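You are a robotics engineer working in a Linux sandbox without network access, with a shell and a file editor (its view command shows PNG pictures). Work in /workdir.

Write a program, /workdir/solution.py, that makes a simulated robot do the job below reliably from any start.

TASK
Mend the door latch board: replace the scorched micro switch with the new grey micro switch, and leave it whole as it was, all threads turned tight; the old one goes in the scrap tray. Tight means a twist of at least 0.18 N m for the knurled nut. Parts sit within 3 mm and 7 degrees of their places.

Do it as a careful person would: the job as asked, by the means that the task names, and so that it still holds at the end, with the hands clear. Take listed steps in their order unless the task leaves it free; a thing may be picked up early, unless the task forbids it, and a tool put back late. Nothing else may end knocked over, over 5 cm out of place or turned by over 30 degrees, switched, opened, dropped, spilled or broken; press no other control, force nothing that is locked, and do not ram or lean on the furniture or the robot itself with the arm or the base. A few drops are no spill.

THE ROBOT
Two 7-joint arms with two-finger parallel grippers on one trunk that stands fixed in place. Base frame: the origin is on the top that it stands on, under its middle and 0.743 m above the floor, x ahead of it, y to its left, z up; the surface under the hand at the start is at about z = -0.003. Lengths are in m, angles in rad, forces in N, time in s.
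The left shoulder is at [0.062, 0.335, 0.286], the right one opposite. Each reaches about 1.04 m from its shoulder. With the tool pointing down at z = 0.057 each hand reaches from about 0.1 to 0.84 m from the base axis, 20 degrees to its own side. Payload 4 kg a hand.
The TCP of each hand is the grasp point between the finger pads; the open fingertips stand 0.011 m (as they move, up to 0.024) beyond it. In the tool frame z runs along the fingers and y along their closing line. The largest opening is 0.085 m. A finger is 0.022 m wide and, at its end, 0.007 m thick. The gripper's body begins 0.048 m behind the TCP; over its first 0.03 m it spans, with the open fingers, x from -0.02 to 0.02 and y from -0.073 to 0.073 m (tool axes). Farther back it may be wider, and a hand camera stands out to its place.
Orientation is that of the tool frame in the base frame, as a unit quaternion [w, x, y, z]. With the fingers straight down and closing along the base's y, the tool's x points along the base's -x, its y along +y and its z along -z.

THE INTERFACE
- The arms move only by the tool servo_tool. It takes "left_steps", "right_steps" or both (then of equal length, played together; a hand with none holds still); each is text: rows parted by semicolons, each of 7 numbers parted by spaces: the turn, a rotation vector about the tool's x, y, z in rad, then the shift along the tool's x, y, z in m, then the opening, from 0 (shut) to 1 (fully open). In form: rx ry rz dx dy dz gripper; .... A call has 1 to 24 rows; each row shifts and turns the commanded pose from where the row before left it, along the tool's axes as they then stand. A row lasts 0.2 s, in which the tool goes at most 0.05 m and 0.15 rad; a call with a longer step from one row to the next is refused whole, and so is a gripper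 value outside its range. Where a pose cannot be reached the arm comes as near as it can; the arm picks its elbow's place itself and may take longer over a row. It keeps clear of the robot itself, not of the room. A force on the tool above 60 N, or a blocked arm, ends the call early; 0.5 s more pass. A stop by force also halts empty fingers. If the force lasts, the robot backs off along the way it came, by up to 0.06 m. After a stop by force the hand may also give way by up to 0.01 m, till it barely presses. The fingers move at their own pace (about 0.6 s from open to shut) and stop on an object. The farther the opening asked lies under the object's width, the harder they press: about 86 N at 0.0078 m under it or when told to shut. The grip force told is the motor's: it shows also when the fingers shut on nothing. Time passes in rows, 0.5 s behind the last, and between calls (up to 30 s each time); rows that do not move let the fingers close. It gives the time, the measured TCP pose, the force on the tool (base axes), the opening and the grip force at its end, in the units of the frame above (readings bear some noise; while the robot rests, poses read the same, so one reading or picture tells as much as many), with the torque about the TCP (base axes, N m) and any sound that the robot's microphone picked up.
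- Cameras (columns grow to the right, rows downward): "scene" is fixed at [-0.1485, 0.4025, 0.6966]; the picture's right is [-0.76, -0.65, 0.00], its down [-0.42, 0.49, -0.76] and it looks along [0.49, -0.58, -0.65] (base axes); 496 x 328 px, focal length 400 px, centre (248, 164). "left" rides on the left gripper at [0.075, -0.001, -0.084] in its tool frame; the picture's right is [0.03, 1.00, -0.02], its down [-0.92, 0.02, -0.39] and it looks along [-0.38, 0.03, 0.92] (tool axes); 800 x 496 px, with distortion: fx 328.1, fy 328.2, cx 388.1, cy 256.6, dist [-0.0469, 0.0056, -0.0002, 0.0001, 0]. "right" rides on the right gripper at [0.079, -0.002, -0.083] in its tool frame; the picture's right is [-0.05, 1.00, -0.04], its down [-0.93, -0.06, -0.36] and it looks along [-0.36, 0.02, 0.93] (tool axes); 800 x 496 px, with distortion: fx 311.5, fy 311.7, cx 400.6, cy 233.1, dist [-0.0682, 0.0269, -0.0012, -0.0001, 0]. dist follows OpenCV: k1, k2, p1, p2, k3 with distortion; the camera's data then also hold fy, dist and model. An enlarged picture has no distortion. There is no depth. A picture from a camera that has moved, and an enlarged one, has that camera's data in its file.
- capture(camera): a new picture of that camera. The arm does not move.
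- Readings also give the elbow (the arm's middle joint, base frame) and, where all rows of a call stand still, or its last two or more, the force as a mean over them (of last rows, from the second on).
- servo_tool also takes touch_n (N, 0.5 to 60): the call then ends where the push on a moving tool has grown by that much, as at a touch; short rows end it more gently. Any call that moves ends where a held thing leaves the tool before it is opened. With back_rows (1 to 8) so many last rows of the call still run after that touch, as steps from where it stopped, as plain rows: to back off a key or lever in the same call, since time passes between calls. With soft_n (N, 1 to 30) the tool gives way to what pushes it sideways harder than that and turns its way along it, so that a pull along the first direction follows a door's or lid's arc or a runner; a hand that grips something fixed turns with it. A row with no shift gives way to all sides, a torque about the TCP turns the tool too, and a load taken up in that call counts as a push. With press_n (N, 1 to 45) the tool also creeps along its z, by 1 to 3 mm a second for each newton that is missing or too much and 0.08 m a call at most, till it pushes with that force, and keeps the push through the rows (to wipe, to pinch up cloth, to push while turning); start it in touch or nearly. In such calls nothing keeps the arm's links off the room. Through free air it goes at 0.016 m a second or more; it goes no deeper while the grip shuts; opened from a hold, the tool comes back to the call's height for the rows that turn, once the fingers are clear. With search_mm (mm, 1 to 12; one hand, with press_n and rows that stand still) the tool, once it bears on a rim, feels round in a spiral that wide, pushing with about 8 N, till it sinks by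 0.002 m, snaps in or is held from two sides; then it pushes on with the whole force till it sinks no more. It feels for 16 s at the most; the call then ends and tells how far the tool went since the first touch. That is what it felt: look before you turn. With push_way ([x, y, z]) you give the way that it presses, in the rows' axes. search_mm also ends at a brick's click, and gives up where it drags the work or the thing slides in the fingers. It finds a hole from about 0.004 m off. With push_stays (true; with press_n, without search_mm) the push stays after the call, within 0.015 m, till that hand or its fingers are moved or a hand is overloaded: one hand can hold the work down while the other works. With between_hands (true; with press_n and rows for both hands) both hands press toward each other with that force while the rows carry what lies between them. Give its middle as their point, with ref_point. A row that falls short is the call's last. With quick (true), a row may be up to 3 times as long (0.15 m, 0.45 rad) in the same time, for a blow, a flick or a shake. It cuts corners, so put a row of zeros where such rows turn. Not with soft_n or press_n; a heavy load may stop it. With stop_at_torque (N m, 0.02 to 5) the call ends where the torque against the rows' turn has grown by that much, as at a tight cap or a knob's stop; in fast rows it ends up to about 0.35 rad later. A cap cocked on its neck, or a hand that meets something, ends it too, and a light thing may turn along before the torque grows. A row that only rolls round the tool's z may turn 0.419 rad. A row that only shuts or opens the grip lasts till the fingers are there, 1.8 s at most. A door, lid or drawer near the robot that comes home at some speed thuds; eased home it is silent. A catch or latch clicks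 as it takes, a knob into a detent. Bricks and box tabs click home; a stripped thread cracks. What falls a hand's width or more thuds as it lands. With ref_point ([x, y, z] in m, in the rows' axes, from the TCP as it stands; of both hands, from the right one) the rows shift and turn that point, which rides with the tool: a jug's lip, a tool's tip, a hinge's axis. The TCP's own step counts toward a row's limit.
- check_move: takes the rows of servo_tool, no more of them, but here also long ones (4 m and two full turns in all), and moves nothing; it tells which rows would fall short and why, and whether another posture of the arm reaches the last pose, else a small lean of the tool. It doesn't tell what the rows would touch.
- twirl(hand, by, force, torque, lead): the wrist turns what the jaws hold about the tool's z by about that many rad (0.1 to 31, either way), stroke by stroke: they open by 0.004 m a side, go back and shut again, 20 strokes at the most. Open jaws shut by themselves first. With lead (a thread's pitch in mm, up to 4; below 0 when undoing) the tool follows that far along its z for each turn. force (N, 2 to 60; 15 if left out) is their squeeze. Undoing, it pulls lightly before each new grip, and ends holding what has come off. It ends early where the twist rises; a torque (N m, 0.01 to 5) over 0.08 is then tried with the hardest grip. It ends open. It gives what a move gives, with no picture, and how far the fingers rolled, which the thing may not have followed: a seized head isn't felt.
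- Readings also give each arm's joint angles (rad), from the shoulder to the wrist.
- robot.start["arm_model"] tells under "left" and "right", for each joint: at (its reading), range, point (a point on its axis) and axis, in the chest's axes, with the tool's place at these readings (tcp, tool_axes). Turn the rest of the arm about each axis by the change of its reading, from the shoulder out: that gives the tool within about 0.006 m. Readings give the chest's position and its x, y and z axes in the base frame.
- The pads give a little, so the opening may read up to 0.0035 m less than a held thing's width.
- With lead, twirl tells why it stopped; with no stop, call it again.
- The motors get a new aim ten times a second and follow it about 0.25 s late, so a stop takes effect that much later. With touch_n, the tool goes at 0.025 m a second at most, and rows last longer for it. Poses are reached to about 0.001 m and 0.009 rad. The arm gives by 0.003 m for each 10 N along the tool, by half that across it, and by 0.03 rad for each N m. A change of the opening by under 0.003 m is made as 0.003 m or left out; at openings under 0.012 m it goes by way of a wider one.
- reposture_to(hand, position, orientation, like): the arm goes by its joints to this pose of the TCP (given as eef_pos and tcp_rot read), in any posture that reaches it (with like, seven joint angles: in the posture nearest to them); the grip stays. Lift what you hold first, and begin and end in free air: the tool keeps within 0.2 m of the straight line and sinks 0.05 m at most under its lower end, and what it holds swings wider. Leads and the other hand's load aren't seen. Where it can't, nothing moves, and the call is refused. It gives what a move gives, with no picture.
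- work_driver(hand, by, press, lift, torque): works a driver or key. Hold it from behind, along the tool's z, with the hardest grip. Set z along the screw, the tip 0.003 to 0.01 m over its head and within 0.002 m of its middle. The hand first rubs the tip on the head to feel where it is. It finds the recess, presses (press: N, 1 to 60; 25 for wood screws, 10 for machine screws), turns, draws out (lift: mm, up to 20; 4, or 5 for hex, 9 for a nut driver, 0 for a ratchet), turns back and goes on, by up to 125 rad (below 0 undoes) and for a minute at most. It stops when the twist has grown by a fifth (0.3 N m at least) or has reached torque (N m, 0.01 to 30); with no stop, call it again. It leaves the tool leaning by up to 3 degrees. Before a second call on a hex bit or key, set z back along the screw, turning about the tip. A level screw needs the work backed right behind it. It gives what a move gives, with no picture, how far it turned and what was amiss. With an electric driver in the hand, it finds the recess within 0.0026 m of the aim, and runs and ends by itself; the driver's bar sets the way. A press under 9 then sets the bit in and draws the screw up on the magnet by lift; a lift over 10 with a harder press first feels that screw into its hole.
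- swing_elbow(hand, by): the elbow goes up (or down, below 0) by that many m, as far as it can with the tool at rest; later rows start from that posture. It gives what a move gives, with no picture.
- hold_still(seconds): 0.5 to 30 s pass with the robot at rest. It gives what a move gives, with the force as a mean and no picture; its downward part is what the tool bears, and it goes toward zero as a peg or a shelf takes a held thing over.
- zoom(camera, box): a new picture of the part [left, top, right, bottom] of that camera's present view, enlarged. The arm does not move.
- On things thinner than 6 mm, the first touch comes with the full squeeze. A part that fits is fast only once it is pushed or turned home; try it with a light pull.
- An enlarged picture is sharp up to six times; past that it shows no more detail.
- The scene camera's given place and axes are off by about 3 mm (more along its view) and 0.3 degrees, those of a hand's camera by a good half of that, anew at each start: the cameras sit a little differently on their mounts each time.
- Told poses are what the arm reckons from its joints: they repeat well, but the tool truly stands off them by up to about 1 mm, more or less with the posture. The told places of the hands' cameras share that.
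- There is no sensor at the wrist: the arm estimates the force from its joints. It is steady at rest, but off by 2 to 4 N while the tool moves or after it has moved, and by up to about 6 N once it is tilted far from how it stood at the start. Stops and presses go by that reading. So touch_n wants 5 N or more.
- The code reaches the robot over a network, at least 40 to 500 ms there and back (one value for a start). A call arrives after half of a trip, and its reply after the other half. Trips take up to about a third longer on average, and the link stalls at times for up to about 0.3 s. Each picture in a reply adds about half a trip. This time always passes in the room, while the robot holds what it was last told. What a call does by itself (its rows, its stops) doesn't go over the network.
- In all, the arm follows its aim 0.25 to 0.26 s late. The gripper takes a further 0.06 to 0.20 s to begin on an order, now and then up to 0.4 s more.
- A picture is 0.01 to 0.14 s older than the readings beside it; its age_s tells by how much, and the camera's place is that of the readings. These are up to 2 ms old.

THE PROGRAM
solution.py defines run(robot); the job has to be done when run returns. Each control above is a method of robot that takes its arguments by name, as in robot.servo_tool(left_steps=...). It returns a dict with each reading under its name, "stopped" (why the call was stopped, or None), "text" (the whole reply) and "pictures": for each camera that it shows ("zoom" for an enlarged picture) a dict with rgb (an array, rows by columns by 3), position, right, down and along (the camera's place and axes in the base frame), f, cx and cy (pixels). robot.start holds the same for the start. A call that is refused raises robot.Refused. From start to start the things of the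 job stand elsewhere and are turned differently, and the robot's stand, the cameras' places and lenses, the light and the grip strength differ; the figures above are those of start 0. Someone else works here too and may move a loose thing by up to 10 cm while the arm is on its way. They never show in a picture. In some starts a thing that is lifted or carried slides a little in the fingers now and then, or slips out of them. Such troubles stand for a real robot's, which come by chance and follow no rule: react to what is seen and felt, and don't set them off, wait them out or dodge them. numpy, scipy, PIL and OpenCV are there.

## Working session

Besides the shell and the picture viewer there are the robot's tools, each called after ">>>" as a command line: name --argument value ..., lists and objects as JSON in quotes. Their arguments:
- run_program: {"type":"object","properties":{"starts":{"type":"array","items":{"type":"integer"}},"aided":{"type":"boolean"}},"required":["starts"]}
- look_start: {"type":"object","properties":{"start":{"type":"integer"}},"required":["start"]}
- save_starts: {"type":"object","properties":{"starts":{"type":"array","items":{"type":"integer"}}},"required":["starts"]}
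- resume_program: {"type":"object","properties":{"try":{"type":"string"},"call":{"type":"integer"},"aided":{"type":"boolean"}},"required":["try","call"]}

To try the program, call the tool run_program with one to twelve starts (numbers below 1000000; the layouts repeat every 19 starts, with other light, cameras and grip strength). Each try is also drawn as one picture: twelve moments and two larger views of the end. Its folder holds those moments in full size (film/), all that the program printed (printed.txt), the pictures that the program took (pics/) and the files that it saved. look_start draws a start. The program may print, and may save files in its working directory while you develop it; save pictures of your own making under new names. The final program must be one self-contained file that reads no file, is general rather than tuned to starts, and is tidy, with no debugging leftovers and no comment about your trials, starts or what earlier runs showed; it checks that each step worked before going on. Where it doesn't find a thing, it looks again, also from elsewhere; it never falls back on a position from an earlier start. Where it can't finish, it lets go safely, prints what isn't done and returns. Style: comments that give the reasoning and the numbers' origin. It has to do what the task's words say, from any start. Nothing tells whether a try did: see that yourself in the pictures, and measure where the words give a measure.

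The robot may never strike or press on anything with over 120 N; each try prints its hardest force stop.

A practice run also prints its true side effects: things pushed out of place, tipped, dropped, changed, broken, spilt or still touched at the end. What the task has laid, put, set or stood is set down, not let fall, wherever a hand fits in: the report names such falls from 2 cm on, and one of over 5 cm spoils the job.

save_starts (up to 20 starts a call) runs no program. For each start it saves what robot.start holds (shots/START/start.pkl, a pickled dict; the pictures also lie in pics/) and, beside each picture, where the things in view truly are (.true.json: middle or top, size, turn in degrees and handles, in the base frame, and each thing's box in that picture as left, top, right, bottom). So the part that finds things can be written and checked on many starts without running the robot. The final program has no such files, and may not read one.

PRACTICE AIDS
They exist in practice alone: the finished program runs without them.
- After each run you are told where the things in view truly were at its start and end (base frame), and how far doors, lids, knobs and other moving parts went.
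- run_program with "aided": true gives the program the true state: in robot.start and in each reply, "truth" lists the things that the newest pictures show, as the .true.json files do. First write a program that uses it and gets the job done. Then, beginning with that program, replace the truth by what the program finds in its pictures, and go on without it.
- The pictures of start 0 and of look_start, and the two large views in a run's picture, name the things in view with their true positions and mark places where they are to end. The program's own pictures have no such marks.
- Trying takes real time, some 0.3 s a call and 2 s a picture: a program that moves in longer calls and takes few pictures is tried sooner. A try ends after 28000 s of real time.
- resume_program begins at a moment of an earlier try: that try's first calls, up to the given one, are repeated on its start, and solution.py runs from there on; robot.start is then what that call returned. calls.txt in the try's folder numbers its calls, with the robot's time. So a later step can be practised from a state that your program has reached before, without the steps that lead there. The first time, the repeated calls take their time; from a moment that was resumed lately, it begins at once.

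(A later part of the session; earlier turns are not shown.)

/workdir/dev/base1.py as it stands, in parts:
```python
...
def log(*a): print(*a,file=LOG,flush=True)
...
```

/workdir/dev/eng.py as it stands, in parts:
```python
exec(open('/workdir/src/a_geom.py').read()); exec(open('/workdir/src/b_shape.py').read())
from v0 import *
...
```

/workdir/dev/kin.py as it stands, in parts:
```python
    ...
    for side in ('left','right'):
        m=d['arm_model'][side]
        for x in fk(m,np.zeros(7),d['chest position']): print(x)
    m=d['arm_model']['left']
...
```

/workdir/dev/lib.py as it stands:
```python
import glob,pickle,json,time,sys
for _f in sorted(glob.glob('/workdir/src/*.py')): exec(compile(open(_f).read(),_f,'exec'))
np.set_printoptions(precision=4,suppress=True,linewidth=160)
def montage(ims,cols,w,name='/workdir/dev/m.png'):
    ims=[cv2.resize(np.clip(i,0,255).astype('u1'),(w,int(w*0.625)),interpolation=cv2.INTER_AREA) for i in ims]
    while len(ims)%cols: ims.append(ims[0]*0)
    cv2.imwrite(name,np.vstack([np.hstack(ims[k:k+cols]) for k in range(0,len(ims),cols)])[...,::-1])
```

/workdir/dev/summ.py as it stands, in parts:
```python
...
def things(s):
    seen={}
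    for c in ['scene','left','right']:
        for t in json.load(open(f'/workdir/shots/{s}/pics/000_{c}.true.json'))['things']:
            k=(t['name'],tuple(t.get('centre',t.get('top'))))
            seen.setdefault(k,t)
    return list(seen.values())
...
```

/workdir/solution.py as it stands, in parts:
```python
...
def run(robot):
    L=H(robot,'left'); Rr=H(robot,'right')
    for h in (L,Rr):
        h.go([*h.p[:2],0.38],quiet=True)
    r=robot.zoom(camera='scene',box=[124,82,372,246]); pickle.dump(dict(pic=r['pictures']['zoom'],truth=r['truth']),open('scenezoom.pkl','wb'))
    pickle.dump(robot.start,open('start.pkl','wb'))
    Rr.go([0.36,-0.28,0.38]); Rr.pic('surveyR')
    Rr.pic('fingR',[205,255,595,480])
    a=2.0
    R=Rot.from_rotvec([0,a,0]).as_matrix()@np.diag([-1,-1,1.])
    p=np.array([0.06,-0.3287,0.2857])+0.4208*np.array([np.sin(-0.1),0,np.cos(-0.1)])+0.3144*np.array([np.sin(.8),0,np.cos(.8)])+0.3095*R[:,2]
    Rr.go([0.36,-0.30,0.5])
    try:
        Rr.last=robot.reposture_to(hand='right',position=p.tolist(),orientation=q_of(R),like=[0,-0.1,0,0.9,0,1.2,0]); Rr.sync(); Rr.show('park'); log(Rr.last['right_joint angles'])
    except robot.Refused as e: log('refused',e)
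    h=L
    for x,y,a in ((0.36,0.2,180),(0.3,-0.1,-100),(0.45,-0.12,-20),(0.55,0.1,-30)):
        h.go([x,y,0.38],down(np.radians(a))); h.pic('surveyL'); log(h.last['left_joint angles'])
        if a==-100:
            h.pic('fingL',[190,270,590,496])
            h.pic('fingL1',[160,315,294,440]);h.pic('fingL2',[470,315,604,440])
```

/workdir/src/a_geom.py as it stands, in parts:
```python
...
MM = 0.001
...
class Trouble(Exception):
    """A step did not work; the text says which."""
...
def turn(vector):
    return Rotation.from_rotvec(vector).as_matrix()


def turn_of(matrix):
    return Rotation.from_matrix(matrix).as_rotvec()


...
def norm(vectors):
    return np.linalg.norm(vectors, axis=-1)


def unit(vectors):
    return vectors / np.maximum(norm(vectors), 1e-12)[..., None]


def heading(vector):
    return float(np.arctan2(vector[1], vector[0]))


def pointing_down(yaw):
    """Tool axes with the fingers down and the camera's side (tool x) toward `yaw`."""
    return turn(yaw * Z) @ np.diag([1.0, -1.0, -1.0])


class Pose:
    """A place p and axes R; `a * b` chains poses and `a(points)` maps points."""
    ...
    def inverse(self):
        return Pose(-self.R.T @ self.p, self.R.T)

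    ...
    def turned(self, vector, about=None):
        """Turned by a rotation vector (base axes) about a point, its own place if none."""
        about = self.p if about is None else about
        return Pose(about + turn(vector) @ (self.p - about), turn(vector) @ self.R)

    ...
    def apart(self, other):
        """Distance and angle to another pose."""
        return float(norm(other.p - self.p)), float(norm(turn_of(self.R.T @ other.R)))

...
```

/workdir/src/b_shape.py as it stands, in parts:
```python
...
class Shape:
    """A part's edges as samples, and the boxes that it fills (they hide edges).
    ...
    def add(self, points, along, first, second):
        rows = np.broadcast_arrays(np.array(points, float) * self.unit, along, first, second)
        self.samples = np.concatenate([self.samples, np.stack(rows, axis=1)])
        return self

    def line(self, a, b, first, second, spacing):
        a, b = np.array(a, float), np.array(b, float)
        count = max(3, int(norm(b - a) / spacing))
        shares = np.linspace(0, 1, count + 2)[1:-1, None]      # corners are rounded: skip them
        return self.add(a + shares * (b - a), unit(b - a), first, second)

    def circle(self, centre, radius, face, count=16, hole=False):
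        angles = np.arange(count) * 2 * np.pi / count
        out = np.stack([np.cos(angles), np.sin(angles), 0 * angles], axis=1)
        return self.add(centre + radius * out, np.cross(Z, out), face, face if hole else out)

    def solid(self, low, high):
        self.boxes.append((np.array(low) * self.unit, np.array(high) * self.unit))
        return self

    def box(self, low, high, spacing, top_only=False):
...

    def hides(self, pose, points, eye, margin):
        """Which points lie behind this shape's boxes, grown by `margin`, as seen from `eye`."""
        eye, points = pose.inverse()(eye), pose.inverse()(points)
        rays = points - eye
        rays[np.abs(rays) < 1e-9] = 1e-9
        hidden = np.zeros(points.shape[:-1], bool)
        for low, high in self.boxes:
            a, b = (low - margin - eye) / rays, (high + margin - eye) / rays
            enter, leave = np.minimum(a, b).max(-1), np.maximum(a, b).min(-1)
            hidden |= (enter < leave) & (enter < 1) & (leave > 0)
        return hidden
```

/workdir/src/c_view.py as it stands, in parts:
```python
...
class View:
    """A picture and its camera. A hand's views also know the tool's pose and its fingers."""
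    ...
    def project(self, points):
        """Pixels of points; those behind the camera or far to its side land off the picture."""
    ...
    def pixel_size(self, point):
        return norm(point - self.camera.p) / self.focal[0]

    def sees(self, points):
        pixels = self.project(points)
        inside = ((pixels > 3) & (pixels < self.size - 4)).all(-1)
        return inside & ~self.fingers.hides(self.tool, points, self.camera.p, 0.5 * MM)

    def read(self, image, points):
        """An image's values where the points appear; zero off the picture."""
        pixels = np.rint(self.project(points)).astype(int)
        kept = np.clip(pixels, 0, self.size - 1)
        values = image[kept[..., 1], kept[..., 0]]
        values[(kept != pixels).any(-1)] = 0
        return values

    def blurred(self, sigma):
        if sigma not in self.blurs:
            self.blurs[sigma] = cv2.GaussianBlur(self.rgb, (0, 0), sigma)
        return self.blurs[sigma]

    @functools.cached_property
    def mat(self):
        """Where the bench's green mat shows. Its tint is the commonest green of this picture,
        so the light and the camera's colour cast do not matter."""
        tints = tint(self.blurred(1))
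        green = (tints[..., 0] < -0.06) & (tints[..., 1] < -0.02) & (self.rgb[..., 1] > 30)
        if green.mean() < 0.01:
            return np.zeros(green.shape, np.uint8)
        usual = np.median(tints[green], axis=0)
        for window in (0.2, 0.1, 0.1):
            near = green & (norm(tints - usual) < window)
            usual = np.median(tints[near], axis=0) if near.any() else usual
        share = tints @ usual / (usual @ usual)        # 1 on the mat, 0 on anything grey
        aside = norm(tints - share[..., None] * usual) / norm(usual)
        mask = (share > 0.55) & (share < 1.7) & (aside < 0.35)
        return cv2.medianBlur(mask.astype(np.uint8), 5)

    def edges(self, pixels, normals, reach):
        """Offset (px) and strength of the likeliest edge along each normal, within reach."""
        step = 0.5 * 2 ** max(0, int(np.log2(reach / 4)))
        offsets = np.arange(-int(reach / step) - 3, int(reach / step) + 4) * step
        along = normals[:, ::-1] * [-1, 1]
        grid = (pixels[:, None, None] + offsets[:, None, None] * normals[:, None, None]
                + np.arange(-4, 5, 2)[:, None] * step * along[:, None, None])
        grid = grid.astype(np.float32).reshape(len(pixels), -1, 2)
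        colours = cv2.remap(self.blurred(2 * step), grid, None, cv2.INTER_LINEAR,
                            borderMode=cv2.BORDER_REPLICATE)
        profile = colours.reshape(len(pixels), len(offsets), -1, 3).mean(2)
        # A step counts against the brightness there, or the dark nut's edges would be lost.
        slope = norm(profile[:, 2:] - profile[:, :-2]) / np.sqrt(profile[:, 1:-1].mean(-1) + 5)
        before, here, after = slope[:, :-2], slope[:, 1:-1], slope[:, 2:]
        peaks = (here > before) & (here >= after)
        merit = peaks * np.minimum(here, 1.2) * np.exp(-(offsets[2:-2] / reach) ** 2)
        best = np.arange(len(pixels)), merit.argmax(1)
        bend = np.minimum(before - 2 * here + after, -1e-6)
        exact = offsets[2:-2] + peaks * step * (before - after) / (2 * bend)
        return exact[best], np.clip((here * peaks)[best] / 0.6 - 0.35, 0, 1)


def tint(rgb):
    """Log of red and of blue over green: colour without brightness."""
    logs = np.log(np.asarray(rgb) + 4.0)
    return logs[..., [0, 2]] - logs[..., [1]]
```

```bash
cd /workdir && python3 - <<'E'
import re
s=open('src/b_shape.py').read()
s=s.replace('''    def hides(self, pose''','''    def join(self, other, shift):
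        self.add(other.samples[:, 0] / self.unit + shift, *other.samples[:, 1:].swapaxes(0, 1))
        for low, high in other.boxes:
            self.solid(low / self.unit + shift, high / self.unit + shift)
        return self

    def facing(self, pose, eye):
        """Points and directions of the samples that the shape itself does not hide."""
        points, along = pose(self.samples[:, 0]), self.samples[:, 1] @ pose.R.T
        toward = np.einsum("nki,ni->nk", self.samples[:, 2:] @ pose.R.T, eye - points)
        shown = (toward.max(1) > 0) & ~self.hides(pose, points, eye, -0.2 * MM)
        return points[shown], along[shown]

    def hides(self, pose''')
s+='''

# Sizes in mm, measured by fitting these outlines to close pictures, for a board whose keeper bar
# is 180 mm long. All parts of one board share one scale, which is measured anew each time.
# A part's origin is the middle of its underside. The board's lies on the bench midway between
# the studs, with x along the bar and y toward the cam levers.
PLATE_TOP, BAR_FOOT, NUT_FOOT, RIB_TOP, STUD_TOP = 15.8, 26.0, 30.9, 41.1, 41.4
STUD_X, SEAT_PITCH = 81.15, 47.52
NUT_HEIGHT, NUT_RADIUS = 16.0, 12.0
THREAD_LENGTH = 5.3         # how far a nut rises from tight to free


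def switch_shape(scale):
    shape = Shape(scale).box((-7.87, -13.83, 0), (7.87, 13.83, 10.1), 1.5)
    for side in (-1, 1):
        shape.circle((5 * side, -11 * side, 10.1), 1.85, Z, 10, hole=True)
        shape.circle((5 * side, -11 * side, 0), 1.85, -Z, 10, hole=True)
    for x in (2.03, -3.88):                                                 # terminals
        shape.box((x - 0.33, -22.6, 2.8), (x + 0.33, -13.83, 7.3), 2)
    return shape.box((7.87, 7.56, 3.1), (9.92, 10.2, 7.1), 2)               # plunger


def nut_shape(scale):
    shape = Shape(scale).circle((0, 0, NUT_HEIGHT), NUT_RADIUS, Z, 61)
    shape.circle((0, 0, NUT_HEIGHT), 2.7, Z, 24, hole=True).circle((0, 0, 4), NUT_RADIUS, -Z, 61)
    for x, y in ((8.4, 8.4), (11, 4.6), (4.6, 11)):
        shape.solid((-x, -y, 4), (x, y, NUT_HEIGHT))
    return shape


def bar_shape(scale):
    shape = Shape(scale).box((-90, -5.8, 0), (90, 5.8, 5), 8)
    shape.box((-59, -3.95, 5), (59, 3.95, RIB_TOP - BAR_FOOT), 8, top_only=True)
    for side in (-1, 1):
        shape.circle((side * STUD_X, 0, 5), 3.25, Z, 16, hole=True)
    return shape


def board_shape(scale, seats=(-1, 0, 1), closed=True):
    shape = Shape(scale).line((-103.7, -27.7, 15.3), (103.7, -27.7, 15.3), Z, Z, 4)
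    shape.line((-20, 56.1, 15.3), (20, 56.1, 15.3), Z, Z, 4)
    for side in (-1, 1):
        left, right = sorted((20 * side, 103.7 * side))
        shape.line((103.7 * side, -27.7, 15.3), (103.7 * side, 53.5, 15.3), Z, Z, 2)
        shape.box((left, 53.5, 15.3), (right, 56.1, 23.5), 6, top_only=True)
    for seat in seats:
        shape.join(switch_shape(scale), (seat * SEAT_PITCH, 0, PLATE_TOP))
    if closed:
        shape.join(bar_shape(scale), (0, 0, BAR_FOOT))
        for x in (-STUD_X, STUD_X):     # a nut may sit short of tight, so it only hides edges
            shape.solid((x - 12, -12, NUT_FOOT), (x + 12, 12, NUT_FOOT + NUT_HEIGHT + 2))
    return shape


def pads_shape(width):
    """The edges of the fully open finger pads that the hand's camera sees (tool axes)."""
    shape = Shape()
    angles = np.linspace(0.2, 1.4, 5)
    cos, sin = np.cos(angles), np.sin(angles)
    for side in (-1, 1):
        inner, outer = side * width / 2, side * (width / 2 + 6.5)
        for a, b, spacing in (((-11, inner, -26.4), (-11, inner, 6), 1.5),
                              ((11, outer, -26.4), (11, outer, 6), 1.5),
                              ((-6, inner, 11), (6, inner, 11), 1),
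                              ((10, inner, 8.77), (10, outer, 8.77), 0.7),
                              ((11, inner, -26.4), (11, outer, -26.4), 1),
                              ((-11, inner, -26.4), (-11, inner + 4 * side, -26.4), 0.7)):
            shape.line(a, b, -Z, X, spacing)
        corner = np.stack([-6 - 5 * cos, inner + 0 * cos, 6 + 5 * sin], axis=1)
        shape.add(corner, np.stack([sin, 0 * cos, cos], axis=1), -Z, X)
    return shape.circle((0, 0, 0), 0, Z, 0)


def tip_reach(width):
    """How far the fingertips stand beyond the TCP: they swing on links 57 mm long."""
    return np.sqrt(0.057 ** 2 - (width / 2 - 0.005) ** 2) - 0.0325


def fingers_shape(width):
    """Boxes round the pads, the links and the palm, for what they hide from the camera."""
    half, tip = width / 2 / MM, tip_reach(width) / MM
    shape = Shape().solid((-22, -75, -80), (22, 75, -46))
    for side in (-1, 1):
        for x, thick, start, end in ((11, 7.5, 38, 0), (9, 16, 45, 9), (14, 34, 80, 36)):
            near, far = sorted((side * half, side * (half + thick)))
            shape.solid((-x, near, tip - start), (x, far, tip - end))
    return shape
'''
s=s.replace("    return shape.circle((0, 0, 0), 0, Z, 0)\n","    return shape\n")
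open('src/b_shape.py','w').write(s)

s=open('src/c_view.py').read()
a=s.index('    @functools.cached_property'); b=s.index('    def edges')
s=s[:a]+'''    @functools.cached_property
    def mat(self):
        """Where the bench's green mat shows. Its tint is the commonest green of this picture,
        so the light and the camera's colour cast do not matter."""
        tints = tint(self.blurred(1))
        free = np.ones(tints.shape[:2], np.uint8)
        for low, high in self.fingers.boxes:                        # the pads mirror the green
            corners = self.project(self.tool(list(itertools.product(*zip(low, high)))))
            cv2.fillConvexPoly(free, cv2.convexHull(corners.astype(np.int32)), 0)
        green = tints[(free > 0) & (tints.max(-1) < 0.02) & (tints.sum(-1) < -0.15)][::7]
        if len(green) < 500:
            return 0 * free
        usual = np.median(green, axis=0)
        usual = green[np.argsort(norm(green - usual))[:len(green) // 2]].mean(0)
        share = tints @ usual / (usual @ usual)                     # 1 on the mat, 0 on grey
        aside = norm(tints - share[..., None] * usual) / norm(usual)
        return cv2.medianBlur(free * ((share > 0.55) & (share < 1.7) & (aside < 0.35)), 5)

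    @functools.cached_property
    def bare(self):
        """Where nothing stands before the mat. Clear glass shows only by its rim and streaks,
        so whatever a small outline spans does not count as bare."""
        shade = np.log(self.blurred(1).mean(-1) + 4)
        contrast = np.abs(shade - cv2.GaussianBlur(shade, (0, 0), 3))
        inland = cv2.erode(self.mat, np.ones((13, 13)))
        bare = cv2.erode(self.mat, np.ones((3, 3)))
        bare &= 1 - cv2.dilate(inland * (contrast > 0.05), np.ones((5, 5)))
        outlines = cv2.findContours(1 - bare, cv2.RETR_CCOMP, cv2.CHAIN_APPROX_SIMPLE)
        for outline, links in zip(outlines[0], outlines[1][0]):
            extent = max(cv2.boundingRect(outline)[2:])
            if links[3] < 0 and extent < 200:                       # under 12 px it is grain
                cv2.fillConvexPoly(bare, cv2.convexHull(outline), int(extent < 12))
        return bare

    def outline(self, shape, pose):
        """The samples that show here, their normals in the picture, and their share."""
        points, along = shape.facing(pose, self.camera.p)
        seen = self.sees(points)
        points, along = points[seen], along[seen]
        tangents = unit(self.project(points + 0.1 * MM * along) - self.project(points))
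        return points, tangents[:, ::-1] * [1, -1], seen.mean()

'''+s[b:]
s+='''

def fit(shape, pose, views, reaches, shift, tilt, grow=0.0, axes=np.eye(3)):
    """Draws an outline onto the pictures' edges, looking less far (reaches, mm) each round.

    shift (mm), tilt (rad), both along `axes`, and grow tell how far the pose and the scale
    may be off. Gives the pose, the scale, and the share of the outline that lies on edges.
    """
    spread = np.array([*np.multiply(shift, MM), *tilt, grow])
    total, scale, score = np.zeros(7), 1.0, 0.0
    for reach in reaches:
        slopes, misses, weights, shares = [], [], [], []
        for view in views:
            points, normals, share = view.outline(shape, pose)
            if len(points) < 10:
                continue
            arms = (points - pose.p) * scale
            pixels = view.project(pose.p + arms)
            grain = max(1.0, 0.25 * MM / view.pixel_size(pose.p))   # the outlines' own error
            window = max(2.5, reach * MM / view.pixel_size(pose.p))
            offsets, strengths = view.edges(pixels, normals, window)
            moved = view.project(pose.p + arms[:, None] + 0.1 * MM * np.eye(3)) - pixels[:, None]
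            push = np.einsum("nki,ni->nk", moved, normals) / (0.1 * MM * grain)
            slopes.append(np.c_[push @ axes, np.cross(arms, push) @ axes, (arms * push).sum(1)])
            misses.append(offsets / grain)
            weights.append(strengths)
            shares.append(share)
        if not slopes:
            return pose, scale, 0.0
        slopes = np.concatenate(slopes) * spread
        misses, weights = np.concatenate(misses), np.concatenate(weights)
        step = np.zeros(7)
        for limit in np.geomspace(max(np.abs(misses).max(), 1), 1, 8):    # shed stray edges
            trusted = slopes.T * weights / (1 + ((misses - slopes @ step) / limit) ** 2) ** 2
            step = np.linalg.solve(trusted @ slopes + np.eye(7), trusted @ misses - total)
        total += step
        change = step * spread
        pose = pose.turned(axes @ change[3:6]).moved(axes @ change[:3])
        scale *= 1 + change[6]
        on_edge = np.abs(misses - slopes @ step) < 1.2
        score = float(np.mean(weights * on_edge)) * min(1.0, max(shares) / 0.35)
    return pose, scale, score


def match(shape, poses, shifts, view, blur):
    """Tries each pose at every shift against the picture's edges, smeared by `blur` (m).
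    Gives (merit, shifted pose) for each pose, as starts for `fit`."""
    sigma = max(1, round(blur / view.pixel_size(poses[0].p)))
    smooth = view.blurred(sigma)
    slopes = np.stack(np.gradient(smooth, axis=(1, 0)), axis=-1)
    slopes *= sigma / np.sqrt(smooth.mean(-1) + 5)[..., None, None]
    found = []
    for pose in poses:
        points, normals, _ = view.outline(shape, pose)
        across = np.einsum("snci,ni->snc", view.read(slopes, points + shifts[:, None]), normals)
        merits = np.sqrt(np.minimum(norm(across), 2)).sum(1) / (len(points) + 20)
        found.append((float(merits.max()), pose.moved(shifts[merits.argmax()])))
    return found


def lattice(step, *halves):
    """Points `step` apart that fill a box with these half sizes."""
    ticks = [np.arange(-round(half / step), round(half / step) + 1) * step for half in halves]
    return np.stack(np.meshgrid(*ticks, indexing="ij"), axis=-1)


def best(pairs):
    return max(pairs, key=lambda pair: pair[0])


Blob = collections.namedtuple("Blob", "centre long short yaw fill colour")


def blobs(views, centre, half):
    """The things that lie singly on the mat, cut at the height of `centre`: the patches of
    that plane that no view shows as mat."""
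    step = 1.5 * MM
    plane = (centre + lattice(step, half, half, 0)[:, :, 0]).astype(np.float32)
    covered = 1 - np.max([view.read(view.mat, plane) for view in views], axis=0)
    covered = cv2.morphologyEx(covered, cv2.MORPH_OPEN, np.ones((3, 3)))
    labels, _ = ndimage.label(covered)
    found = []
    for label, window in enumerate(ndimage.find_objects(labels), 1):
        points = plane[window][labels[window] == label]
        if not 40 < len(points) < 20000:                            # 1 to 450 square cm
            continue
        middle, sides, degrees = cv2.minAreaRect(points[:, :2] / np.float32(MM))
        yaw = np.radians(degrees + (90 if sides[1] > sides[0] else 0))
        short, long = np.sort(sides) * MM + step
        colours = [np.median(view.read(view.rgb, points), axis=0)
                   for view in views if view.sees(points[::10]).mean() > 0.5]
        if colours:
            found.append(Blob(np.array([*np.multiply(middle, MM), centre[2]]), long, short, yaw,
                              len(points) * step ** 2 / (long * short), np.median(colours, axis=0)))
    return found
'''
open('src/c_view.py','w').write(s)
E
cat >> dev/lib.py <<'E'
def load(f,corr=None):
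    d=pickle.load(open(f,'rb')); v=View(d['pic']); v.d=d
    if 'pose' in d:
        v.tool=Pose(*d['pose']); v.fingers=fingers_shape(d['w'])
        if corr is not None: v.camera=v.camera*corr
    return v
def overlay(v,shape,pose,crop=True):
    im=(255*(v.rgb/255)**0.7).astype('u1'); P,n,_=v.outline(shape,pose); u=v.project(P)
    k=1
    if crop and len(u):
        c=(u.min(0)+u.max(0))/2; h=max((u.max(0)-u.min(0))/[1.6,1])*0.65; k=250/h
        im=cv2.warpAffine(im,np.array([[k,0,400-k*c[0]],[0,k,250-k*c[1]]]),(800,500)); u=(u-c)*k+[400,250]
    for x in u: cv2.circle(im,tuple(np.round(x*8).astype(int)),14,(255,0,255),-1,cv2.LINE_AA,3)
    return im
E
cat > dev/t2.py <<'E'
from lib import *
ims=[]
for s in (4,5,6,7,8,15):
    r=f'../runs/009_start{s}/'; t=time.time()
    v=load(r+'p05_fingL.pkl'); sh=pads_shape(v.d['w']/MM); v.fingers=Shape()
    _,p=best(match(sh,[v.tool],lattice(MM,*[6*MM]*3).reshape(-1,3),v,0.5*MM))
    p,_,sc=fit(sh,p,[v],(1,.6,.4,.4),(3,3,3),(.003,)*3)
    corr=v.camera.inverse()*v.tool*p.inverse()*v.camera
    print(s,'pads',(v.tool.inverse()*p).p/MM,round(sc,2),round(time.time()-t,2))
    vs=[load(f,corr) for f in sorted(glob.glob(r+'*surveyL.pkl'))[:2]]
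    B=blobs(vs,np.array([0.38,0,0.01]),0.55); print(round(time.time()-t,2))
    for b in B: print('   ',b.centre,round(b.long,3),round(b.short,3),round(b.yaw,2),round(b.fill,2),b.colour)
    for b in B:
        if 0.17<b.long<0.3 and 0.06<b.short<0.15:
            res=[]
            for flip in(0,np.pi):
              for k in(0.94,1.0,1.07):
                p0=Pose([*b.centre[:2],-0.004],turn((b.yaw+flip)*Z))*Pose([0,-0.014,0])
                p,g,sc=fit(board_shape(k),p0,vs,(12,8,6,4,3),(15,15,5),(0,0,.1),0.04); res.append((sc,p,g*k))
            print([round(x[0],2) for x in res]); sc,p,k=best(res)
            T=[t for v in vs for t in v.d['truth'] if t['name']=='keeper bar'][0]
            print('  board',p.p,round(np.degrees(p.yaw),1),round(k*180,1),T['centre'],T['yaw'],T['size'][0],round(T['foot_top_z'][0]-0.026*T['size'][0]/.18,4),round(time.time()-t,2))
            ims.append(overlay(vs[1],board_shape(k),p))
montage(ims,3,500)
E
cd dev && python3 t2.py
```

```text
Traceback (most recent call last):
  File "/workdir/dev/t2.py", line 1, in <module>
    from lib import *
  File "/workdir/dev/lib.py", line 2, in <module>
    for _f in sorted(glob.glob('/workdir/src/*.py')): exec(compile(open(_f).read(),_f,'exec'))
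                                                      ~~~~^^^^^^^^^^^^^^^^^^^^^^^^^^^^^^^^^^^^
  File "/workdir/src/c_view.py", line 191, in <module>
    Blob = collections.namedtuple("Blob", "centre long short yaw fill colour")
           ^^^^^^^^^^^
NameError: name 'collections' is not defined. Did you forget to import 'collections'?
```

```bash
cd /workdir && (grep -q "import collections" src/a_geom.py || sed -i '1i import collections' src/a_geom.py) && head -4 src/a_geom.py && cd dev && python3 t2.py
```

```text
import collections
import functools
import itertools

4 pads [ 0.9109 -0.5804 -0.1306] 1.0 0.1
0.24
    [-0.0598  0.0216  0.01  ] 0.251 0.136 2.96 0.62 [36. 36. 37.]
    [0.2135 0.0727 0.01  ] 0.03 0.019 1.57 0.71 [140.  134.5 126. ]
    [ 0.3699 -0.0076  0.01  ] 0.247 0.091 3.06 0.84 [141.5 122.5 107.5]
    [ 0.6649 -0.0743  0.01  ] 0.138 0.107 0.02 0.93 [107.  38.  47.]
[0.31, 0.23, 0.25, 0.35, 0.35, 0.32]
  board [-0.0618  0.0092 -0.004 ] -16.4 180.1 [0.374, 0.008, 0.025] 175.0 0.178 -0.0087 0.55
[0.74, 0.74, 0.74, 0.49, 0.43, 0.43]
  board [ 0.3744  0.008  -0.0079] 175.3 178.9 [0.374, 0.008, 0.025] 175.0 0.178 -0.0087 0.98
5 pads [-2.2377 -0.0402  2.3048] 0.97 0.07
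0.19
    [-0.0752  0.0622  0.01  ] 0.192 0.114 0.0 0.65 [51. 47. 44.]
    [-0.0007 -0.0157  0.01  ] 0.13 0.088 0.31 0.51 [53.  49.  38.5]
    [0.2397 0.0734 0.01  ] 0.127 0.11 1.65 0.94 [159.  73.  50.]
[0.18, 0.16, 0.18, 0.18, 0.19, 0.18]
  board [-0.0702  0.0745 -0.0044] 174.6 180.9 [0.159, -0.2, 0.036] -91.0 0.196 -0.0003 0.49
6 pads [ 2.6295 -0.726  -0.9178] 1.0 0.07
0.19
    [-0.0145 -0.0237  0.01  ] 0.115 0.066 0.02 0.54 [43. 44. 37.]
    [0.0464 0.0238 0.01  ] 0.043 0.01 2.13 0.55 [62.5 64.  54.5]
    [ 0.198  -0.1279  0.01  ] 0.234 0.086 1.49 0.87 [161. 145. 104.]
    [0.2745 0.1407 0.01  ] 0.122 0.105 1.27 0.94 [132.  51.  45.]
    [0.6312 0.4283 0.01  ] 0.051 0.027 3.14 0.58 [111.  88.  45.]
[0.37, 0.39, 0.42, 0.81, 0.67, 0.63]
  board [ 0.1848 -0.1292 -0.001 ] -94.2 169.7 [0.183, -0.13, 0.029] -94.0 0.17 -0.0026 0.61
7 pads [1.4613 0.0621 1.6982] 0.92 0.07
0.2
    [-0.0607  0.0241  0.01  ] 0.25 0.137 2.96 0.64 [41. 40. 41.]
    [0.1529 0.0792 0.01  ] 0.135 0.108 2.52 0.91 [117.   47.5  45.5]
    [0.2183 0.3598 0.01  ] 0.16 0.121 1.53 0.94 [99.5 70.  36. ]
    [ 0.297  -0.1626  0.01  ] 0.265 0.099 2.31 0.85 [150.5  123.   104.75]
    [ 0.4489 -0.1762  0.01  ] 0.037 0.021 0.93 0.75 [114.5 109.  100. ]
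[0.26, 0.19, 0.21, 0.29, 0.28, 0.29]
  board [-0.0585  0.0108 -0.0023] -11.4 204.6 [0.286, -0.176, 0.033] -48.0 0.188 -0.0022 0.51
[0.38, 0.36, 0.36, 0.74, 0.74, 0.73]
  board [ 0.2871 -0.1754 -0.0035] -47.4 189.3 [0.286, -0.176, 0.033] -48.0 0.188 -0.0022 0.94
8 pads [-1.2807 -0.6172  1.5643] 0.97 0.07
0.19
    [0.293  0.1132 0.01  ] 0.033 0.022 1.57 0.77 [179.5 172.  162.5]
    [ 0.5269 -0.0124  0.01  ] 0.275 0.101 3.09 0.84 [199.  175.5 142.5]
    [ 0.7744 -0.0686  0.01  ] 0.148 0.108 0.07 0.93 [122.  46.   8.]
[0.48, 0.56, 0.6, 0.36, 0.44, 0.48]
  board [0.5288 0.0009 0.0017] 177.1 192.1 [0.534, 0.003, 0.028] 177.0 0.196 -0.0083 0.62
15 pads [0.1577 1.173  0.1989] 1.0 0.07
0.19
    [-0.0596  0.0248  0.01  ] 0.253 0.137 2.95 0.66 [44. 44. 47.]
    [0.1737 0.0781 0.01  ] 0.136 0.109 2.34 0.91 [140.   56.5  40.5]
    [ 0.3018 -0.1457  0.01  ] 0.227 0.081 2.28 0.86 [185. 158. 133.]
    [ 0.3987 -0.264   0.01  ] 0.021 0.007 0.0 0.83 [140.   135.75 131.25]
[0.23, 0.2, 0.19, 0.33, 0.35, 0.33]
  board [-0.0591  0.0115 -0.0039] -15.7 181.8 [0.29, -0.162, 0.023] -50.0 0.17 -0.0096 0.5
[0.43, 0.43, 0.4, 0.79, 0.79, 0.79]
  board [ 0.2922 -0.1606 -0.012 ] -49.6 171.0 [0.29, -0.162, 0.023] -50.0 0.17 -0.0096 0.94
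```

```bash
cd /workdir && python3 - <<'E'
s=open('src/c_view.py').read()
a=s.index('def blobs(')
s=s[:a]+'''def blobs(views, centre, half, least, feet=()):
    """The things at least `least` wide that lie on the mat, cut at the height of `centre`:
    the patches of that plane that no view shows as mat, without the robot's feet."""
    step = 1.5 * MM
    plane = (centre + lattice(step, half, half, 0)[:, :, 0]).astype(np.float32)
    covered = 1 - np.max([view.read(view.mat, plane) for view in views], axis=0)
    for foot in feet:
        covered[norm(plane[..., :2] - foot[:2]) < 0.065] = 0
    disc = cv2.getStructuringElement(cv2.MORPH_ELLIPSE, (int(least / step) | 1,) * 2)
    labels, _ = ndimage.label(cv2.morphologyEx(covered, cv2.MORPH_OPEN, disc))
    found = []
    for label, window in enumerate(ndimage.find_objects(labels), 1):
        points = plane[window][labels[window] == label]
        if not 40 < len(points) < 20000:                            # 1 to 450 square cm
            continue
        middle, sides, degrees = cv2.minAreaRect(points[:, :2] / np.float32(MM))
        yaw = np.radians(degrees + (90 if sides[1] > sides[0] else 0))
        short, long = np.sort(sides) * MM + step
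        colours = [np.median(view.read(view.rgb, points), axis=0)
                   for view in views if view.sees(points[::10]).mean() > 0.5]
        if colours:
            found.append(Blob(np.array([*np.multiply(middle, MM), centre[2]]), long, short, yaw,
                              np.median(colours, axis=0)))
    return found
'''
s=s.replace("centre long short yaw fill colour","centre long short yaw colour")
open('src/c_view.py','w').write(s)
s=open('src/b_shape.py').read()
s=s.replace('''def pads_shape''','''def tray_shape(scale):
    return Shape(scale).box((-57.5, -47.5, 26), (57.5, 47.5, 26.5), 4, top_only=True)


def pads_shape''')
open('src/b_shape.py','w').write(s)
E
cat > src/d_room.py <<'E'


# -------------------------------------------------------------- free space

class Room:
    """The free space over the bench, in cells of 1 cm. A cell is free once bare mat was seen
    through it; the rest counts as filled, up to 0.3 m (the leaflet and the tallest bottles)."""

    CELL = 0.01

    def __init__(self, bench, shoulders):
        self.bench = bench
        self.cells = lattice(self.CELL, 0.65, 0.7, 0.16) + [0.35, 0, bench + 0.165]
        self.ground = self.cells[:, :, 0]
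        self.filled = self.cells[..., 2] < bench + 0.3
        # The robot's own posts, as ends and radius: the leaning pole with its foot and bracket,
        # and each arm's column, on which the idle arm stands upright.
        self.posts = [((0, -0.01, 0.1), (-0.13, -0.01, 0.85), 0.025), ((0, 0, 0), (0, 0, 0.07), 0.058)]
        self.posts += [((x, y, 0), (x, y, 1), 0.05) for x, y, _ in shoulders]
        self.feet = np.array([foot for foot, _, _ in self.posts[1:]])
        self.update([])

    def carve(self, view):
        self.filled[self.filled] = view.read(view.bare, self.cells[self.filled]) == 0

    def update(self, footprints):
        """Works out distances. Pictures cannot clear the space right over a thing, so the known
        things come in by their footprints: (pose, least x y, greatest x y, height)."""
        filled, levels = self.filled.copy(), self.cells[0, 0, :, 2] - self.bench
        filled[..., 9:] = np.logical_and.accumulate(filled[..., 9:], axis=-1)   # nothing floats
        heights = (filled * levels).max(-1)
        taken = heights > 0
        for foot in self.feet:
            heights[norm((self.ground - foot)[..., :2]) < 0.095] = 0
        for margin in (0.02, 0.004):
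            for pose, low, high, height in footprints:
                local = pose.inverse()(self.ground)[..., :2]
                inside = ((local > low - margin) & (local < high + margin)).all(-1)
                heights[inside] = 0 if margin > 0.01 else np.maximum(heights[inside], height)
        self.spare_ground = ndimage.distance_transform_edt(~taken & (heights == 0), self.CELL)
        self.distances = ndimage.distance_transform_edt(levels > heights[..., None], self.CELL)

    def lookup(self, table, points):
        index = ((points - self.cells[0, 0, 0]) / self.CELL)[..., :table.ndim]
        return ndimage.map_coordinates(table, np.moveaxis(index, -1, 0), order=1, mode="nearest")

    def gap(self, points):
        """Distance from points to the nearest obstacle."""
        above = np.maximum(points[..., 2] - self.cells[0, 0, -1, 2], 0)
        gaps = self.lookup(self.distances, points) + above - self.CELL / 2
        for foot, head, radius in self.posts:
            axis, out = np.subtract(head, foot), points - foot
            share = np.clip(out @ axis / (axis @ axis), 0, 1)
            gaps = np.minimum(gaps, norm(out - share[..., None] * axis) - radius)
        return np.minimum(gaps, points[..., 2] - self.bench)
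E
cat > src/e_hand.py <<'E'


# ------------------------------------------------------------------ an arm

UPPER_ARM, FOREARM, WRIST_TO_TCP = 0.4208, 0.3144, 0.3095       # from the arm's model
FULL_SPAN, LEAST_SPAN = 0.72, 0.255     # shoulder to wrist, a little inside the elbow's range
WIDEST = 0.085
CARRY = 0.105       # TCP over the bench, at which a held part clears the studs and nuts
ALOFT = 0.38        # TCP height at which the fingers clear everything on the bench


class Hand:
    """One arm with its gripper and camera."""

    def __init__(self, robot, side):
        self.robot, self.side, self.reply = robot, side, robot.start
        model = robot.start["arm_model"][side]
        self.shoulder = np.add(robot.start["chest position"],
                               [*model["point"][0][:2], model["point"][1][2]])
        self.sense = np.sign(model["axis"][0][2])       # the two arms are mirror images
        self.aim, self.readings, self.opening = self.pose, 1, 1.0
        self.whole_view = View(robot.start["pictures"][side])
        self.told_mount = self.mount = self.pose.inverse() * self.whole_view.camera
        self.room = None

    # -- readings and plain moves

    @property
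    def pose(self):
        w, *xyz = self.reply[f"{self.side}_tcp_rot"]
        return Pose(self.reply[f"{self.side}_eef_pos"], Rotation.from_quat([*xyz, w]).as_matrix())

    @property
    def width(self):
        return self.reply[f"{self.side}_gripper_width"]

    def steps(self, rows):
        text = "; ".join(" ".join(f"{x:.4f}" for x in (*row, self.opening)) for row in rows)
        return {f"{self.side}_steps": text}

    def rows(self, poses):
        """Rows from the aim through the poses, rounded as the robot reads them."""
        rows, aim = [], self.aim
        for pose in poses:
            step = aim.inverse() * pose
            rows.append(np.round([*turn_of(step.R), *step.p], 4))
            aim = aim * Pose(rows[-1][3:], turn(rows[-1][:3]))
        return rows

    def servo(self, rows, **options):
        """Plays rows and keeps track of the aim. Gives the reason of a stop, or None."""
        rows = np.round(rows, 4)
        for first in range(0, len(rows), 24):
            self.reply = self.robot.servo_tool(**self.steps(rows[first:first + 24]), **options)
            for row in rows[first:first + 24]:
                self.aim = self.aim * Pose(row[3:], turn(row[:3]))
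            if self.reply["stopped"] or "press_n" in options:
                self.aim, self.readings = self.pose, 1
            if self.reply["stopped"]:
                break
        return self.reply["stopped"]

    def control(self, name, **arguments):
        """A built-in control; the aim is then wherever it left the tool."""
        self.reply = getattr(self.robot, name)(hand=self.side, **arguments)
        self.aim, self.readings = self.pose, 1
        return self.reply["stopped"]

    def follow(self, poses):
        """Goes through free air. Each pose is reached with a scatter of some 0.5 mm, so the aim
        is drawn toward the mean of the last few readings, not set to the last one."""
        stopped = self.servo(self.rows([*poses, poses[-1]]))
        distance, angle = self.aim.apart(self.pose)
        if stopped or distance > 0.006 or angle > 0.05:
            self.aim, self.readings = self.pose, 1
            raise Trouble(stopped or "the arm fell short of its aim")
        self.readings = min(self.readings + 1, 5)
        self.aim = self.aim.toward(self.pose, 1 / self.readings)

    def line(self, goal, step):
        distance, angle = self.aim.apart(goal)
        count = int(max(distance / step, angle / 0.14)) + 1
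        return [self.aim.toward(goal, (i + 1) / count) for i in range(count)]

    def move(self, goal, step=0.03):
        self.follow(self.line(goal, step))

    def feel(self, goal, force=8, step=3 * MM):
        """Creeps toward a pose; true if it met something. 8 N is twice the force's error."""
        return bool(self.servo(self.rows(self.line(goal, step)), touch_n=force))

    def roll(self, angle, rise=0.0, step=0.4, **options):
        """Turns the down-pointing tool anticlockwise from above, rising on the way."""
        count = int(abs(angle) / step) + 1
        return self.servo([[0, 0, -angle / count, 0, 0, -rise / count]] * count, **options)

    def set_opening(self, width):
        """The fingers go there with the next move."""
        self.opening = float(np.clip(width / WIDEST, 0, 1))

    def grip(self, width):
        self.set_opening(width)
        self.servo(np.zeros((2, 6)))

    # -- the camera

    def view(self, picture):
        view = View(picture)
        view.tool = view.camera * self.told_mount.inverse()
        view.camera, view.fingers = view.tool * self.mount, fingers_shape(self.width)
        return view

    def capture(self):
        return self.view(self.robot.capture(camera=self.side)["pictures"][self.side])

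    def zoom(self, points, margin):
        """An enlarged picture (six times at most) of the points and `margin` m around them."""
        whole = self.whole_view
        whole.camera = self.pose * self.mount
        around = margin * np.concatenate([whole.camera.R.T[:2], -whole.camera.R.T[:2]])
        pixels = whole.project(np.reshape(points, (-1, 1, 3)) + around).reshape(-1, 2)
        low, high = np.clip([pixels.min(0), pixels.max(0)], 0, whole.size)
        size = whole.size * max(*((high - low) / whole.size), 1 / 6)
        corner = np.clip((low + high - size) / 2, 0, whole.size - size)
        box = [int(x) for x in (*corner, *(corner + size))]
        return self.view(self.robot.zoom(camera=self.side, box=box)["pictures"]["zoom"])

    def calibrate(self):
        """The camera's told place is a few mm off. The open pads show where it really sits."""
        pads = pads_shape(self.width / MM)
        view = self.zoom(self.pose(pads.samples[:, 0]), 8 * MM)
        view.fingers = Shape()
        shifts = lattice(MM, 6 * MM, 6 * MM, 6 * MM).reshape(-1, 3)
        _, tool = best(match(pads, [view.tool], shifts, view, 0.5 * MM))
        tool, _, score = fit(pads, tool, [view], (1, 0.6, 0.4, 0.4), (3, 3, 3), (0.002,) * 3)
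        if score > 0.7:
            self.mount = tool.inverse() * view.camera
        return score > 0.7

    # -- postures

    def elbow(self, wrist):
        """Where the elbow is when it stands highest."""
        span = np.clip(norm(wrist - self.shoulder), 0.2, 0.73)
        way = unit(wrist - self.shoulder)
        along = (UPPER_ARM ** 2 - FOREARM ** 2 + span ** 2) / (2 * span)
        return self.shoulder + along * way + np.sqrt(UPPER_ARM ** 2 - along ** 2) * unit(Z - way[2] * way)

    def reaches(self, pose):
        """With the elbow up and a margin on the wrist's bend (2.04) and roll (3.05)."""
        wrist = pose(-WRIST_TO_TCP * Z)
        forearm = unit(wrist - self.elbow(wrist)) @ pose.R
        return (LEAST_SPAN - MM < norm(wrist - self.shoulder) < FULL_SPAN + MM
                and forearm[2] > np.cos(1.98) and abs(heading(forearm)) < 2.8)

    def leaned(self, pose):
        """The pose, leaned about the fingertips just as far as the arm's span needs."""
        sideways = unit(np.cross(pose.p - self.shoulder, Z))
        for _ in range(5):
            span = norm(pose(-WRIST_TO_TCP * Z) - self.shoulder)
            excess = span - np.clip(span, LEAST_SPAN, FULL_SPAN)
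            if abs(excess) < MM / 2:
                break
            pose = pose.turned(sideways * np.clip(excess / 0.27, -0.2, 0.2), pose(0.02 * Z))
        return pose

    def polar(self, pose):
        """Distance and bearing from the shoulder, height, and roll and lean against that bearing.
        Moves that are straight in these terms never wind the wrist up to its stop."""
        out = pose.p - self.shoulder
        axes = turn(-heading(out) * Z) @ pose.R
        lean = unit(np.cross(axes[:, 2], Z)) * np.arccos(np.clip(-axes[2, 2], -1, 1))
        roll = heading(turn(-lean) @ axes[:, 0])
        return np.array([norm(out[:2]), heading(out), pose.p[2], roll, *lean[:2]])

    def from_polar(self, polar):
        distance, bearing, height, roll, *lean = polar
        foot = Pose([*self.shoulder[:2], 0], turn(bearing * Z))
        return foot * Pose([distance, 0, height], turn([*lean, 0]) @ pointing_down(roll))

    def reposture(self, bearing, *bends):
        """Brings the whole arm into the upright plane at this bearing."""
        slants = np.cumsum(bends)
        reach = np.array([UPPER_ARM, FOREARM, WRIST_TO_TCP])
        pose = Pose(self.shoulder, turn(bearing * Z)) * Pose(
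            [reach @ np.sin(slants), 0, reach @ np.cos(slants)], turn(slants[2] * Y) @ turn(np.pi * Z))
        self.control("reposture_to", position=pose.p.tolist(),
                     orientation=np.roll(Rotation.from_matrix(pose.R).as_quat(), 1).tolist(),
                     like=[float(self.sense * bearing), bends[0], 0, bends[1], 0, bends[2], 0])

    def draw_in(self):
        """Straight up, then toward the robot's middle, where no wall can stand."""
        start = self.polar(self.aim)
        above = np.array([*start[:2], max(start[2], ALOFT), *start[3:]])
        self.follow(self.path([start, above, [0.34, 0.45 * self.sense, 0.43, start[3], 0, 0]]))

    def stand_by(self):
        self.reposture(0.4 * self.sense, 0.0, 0.3, 0.7)

    def get_ready(self):
        self.reposture(0.7 * self.sense, 0.1, 1.35, np.pi - 1.45)

    # -- routes

    def gaps(self, poses, load=0.0):
        """The least gap between the hand, as a set of balls, and the room, for each pose.
        A held part reaches out by `load` along the tool's x."""
        camera = self.mount(-0.012 * Z)
        balls = np.array([(x, 0, 0.015, 0.012) for x in np.linspace(-load, load, 6)] + [
            (0, 0, -0.005, 0.03), (0, 0.047, -0.06, 0.021), (0, -0.047, -0.06, 0.021),
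            (0, 0, -0.085, 0.04), (0, 0, -0.125, 0.04), (*camera, 0.025),
            (0.055, 0.028, -0.16, 0.025), (0.055, -0.028, -0.16, 0.025),
            *((0, 0, -z, 0.047) for z in (0.17, 0.22, 0.27, 0.31))])
        centres = np.array([pose(balls[:, :3]) for pose in poses])
        # The fingers and their load are meant to come down among low things.
        centres[:, :7, 2] = np.maximum(centres[:, :7, 2], self.room.bench + CARRY)
        return (self.room.gap(centres) - balls[:, 3]).min(1)

    def path(self, corners):
        poses = []
        for a, b in zip(corners, corners[1:]):
            change = np.subtract(b, a)
            length = norm(change[:3] * [1, max(a[0], b[0]), 1])
            angle = abs(change[1] + change[3]) + norm(change[4:]) + abs(change[1]) / 2
            count = int(max(length / 0.03, angle / 0.13)) + 1
            for share in np.linspace(0, 1, count + 1)[1:]:
                pose, last = self.leaned(self.from_polar(a + share * change)), (poses or [self.aim])[-1]
                parts = int(max(np.divide(last.apart(pose), (0.045, 0.145)))) + 1
                poses += [last.toward(pose, (i + 1) / parts) for i in range(parts)]
        return poses

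    def routes(self, goal, load):
        """Ways to the goal (up, over, down), the low and short ones first, that come no nearer
        to anything than 2 cm, or than their ends are."""
        start, end = self.polar(self.aim), self.polar(goal)
        needed = min(0.02, self.gaps([self.aim, goal], load).min() - 0.004)
        on_the_spot = norm((goal.p - self.aim.p)[:2]) < 0.012 and self.aim.apart(goal)[1] < 0.3
        lowest = max(start[2], end[2], 0 if on_the_spot else self.room.bench + CARRY)
        heights = [*np.arange(lowest, ALOFT - 0.03, 0.05), max(lowest, ALOFT)]
        detours = [(0, 0), (-0.08, 0), (0.08, 0), (0, 0.15), (0, -0.15), (-0.08, 0.2), (-0.08, -0.2)]
        tight = []
        for height, detour in itertools.product(heights, [None, *detours]):
            corners = np.array([start, start, start, end, end, end])
            corners[1:5, 2] = height
            if detour:                                  # the hand turns only at a spot between
                corners[2:4, :2] = (start[:2] + end[:2]) / 2 + detour
            poses = self.path(corners if detour else corners[[0, 1, 4, 5]])
            gap = self.gaps(poses, load).min()
            if gap >= needed:
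                yield poses
            elif gap >= needed - 0.015:
                tight.append((gap, poses))
        if tight:
            yield best(tight)[1]

    def can_follow(self, poses):
        picked = poses[::-1][::len(poses) // 24 + 1][::-1]
        reply = self.robot.check_move(**self.steps(self.rows(picked)))
        return f"{self.side} hand would fall short" not in reply

    def costs(self, poses, load=0.0):
        """How awkward poses are: 0 with 3 cm all round, 1 at 2 cm, 6 in touch."""
        gaps = self.gaps(poses, load)
        crowding = 100 * np.maximum(0.03 - gaps, 0) + 400 * np.maximum(0.008 - gaps, 0)
        return np.where([self.reaches(pose) for pose in poses], crowding, np.inf)

    def raise_elbow(self):
        """Rolling makes the elbow drift aside, which uses up the wrist's range."""
        highest = self.elbow(self.pose(-WRIST_TO_TCP * Z))
        if norm(highest - self.reply[f"{self.side}_elbow"]) > 0.1:
            with contextlib.suppress(self.robot.Refused):
                self.control("swing_elbow", by=0.2)

    def go_over(self, poses, penalties, hover, load=0.0):
        """Travels to `hover` m over the handiest of the poses, and gives its index."""
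        turns = [abs(self.polar(pose)[3] - self.polar(self.aim)[3] / 2) for pose in poses]
        costs = self.costs(poses, load) + penalties + 0.1 * np.array(turns)
        self.raise_elbow()
        for index in np.argsort(costs)[:min(8, np.isfinite(costs).sum())]:
            over = self.leaned(poses[index].moved(hover * Z))
            for route in itertools.islice(self.routes(over, load), 3):
                if self.can_follow([*route, poses[index]]):
                    log('go_over', index, len(poses), 'cost', costs[index], 'gap', self.gaps([poses[index]], load), 'route gap', self.gaps(route, load).min(), 'top', max(p.p[2] for p in route), self.polar(over))  #DEV
                    self.follow(route)
                    return index
        raise Trouble("the hand found no clear way there")
E
sed -i '2i import contextlib' src/a_geom.py; head -5 src/a_geom.py
```

```text
import collections
import contextlib
import functools
import itertools
```

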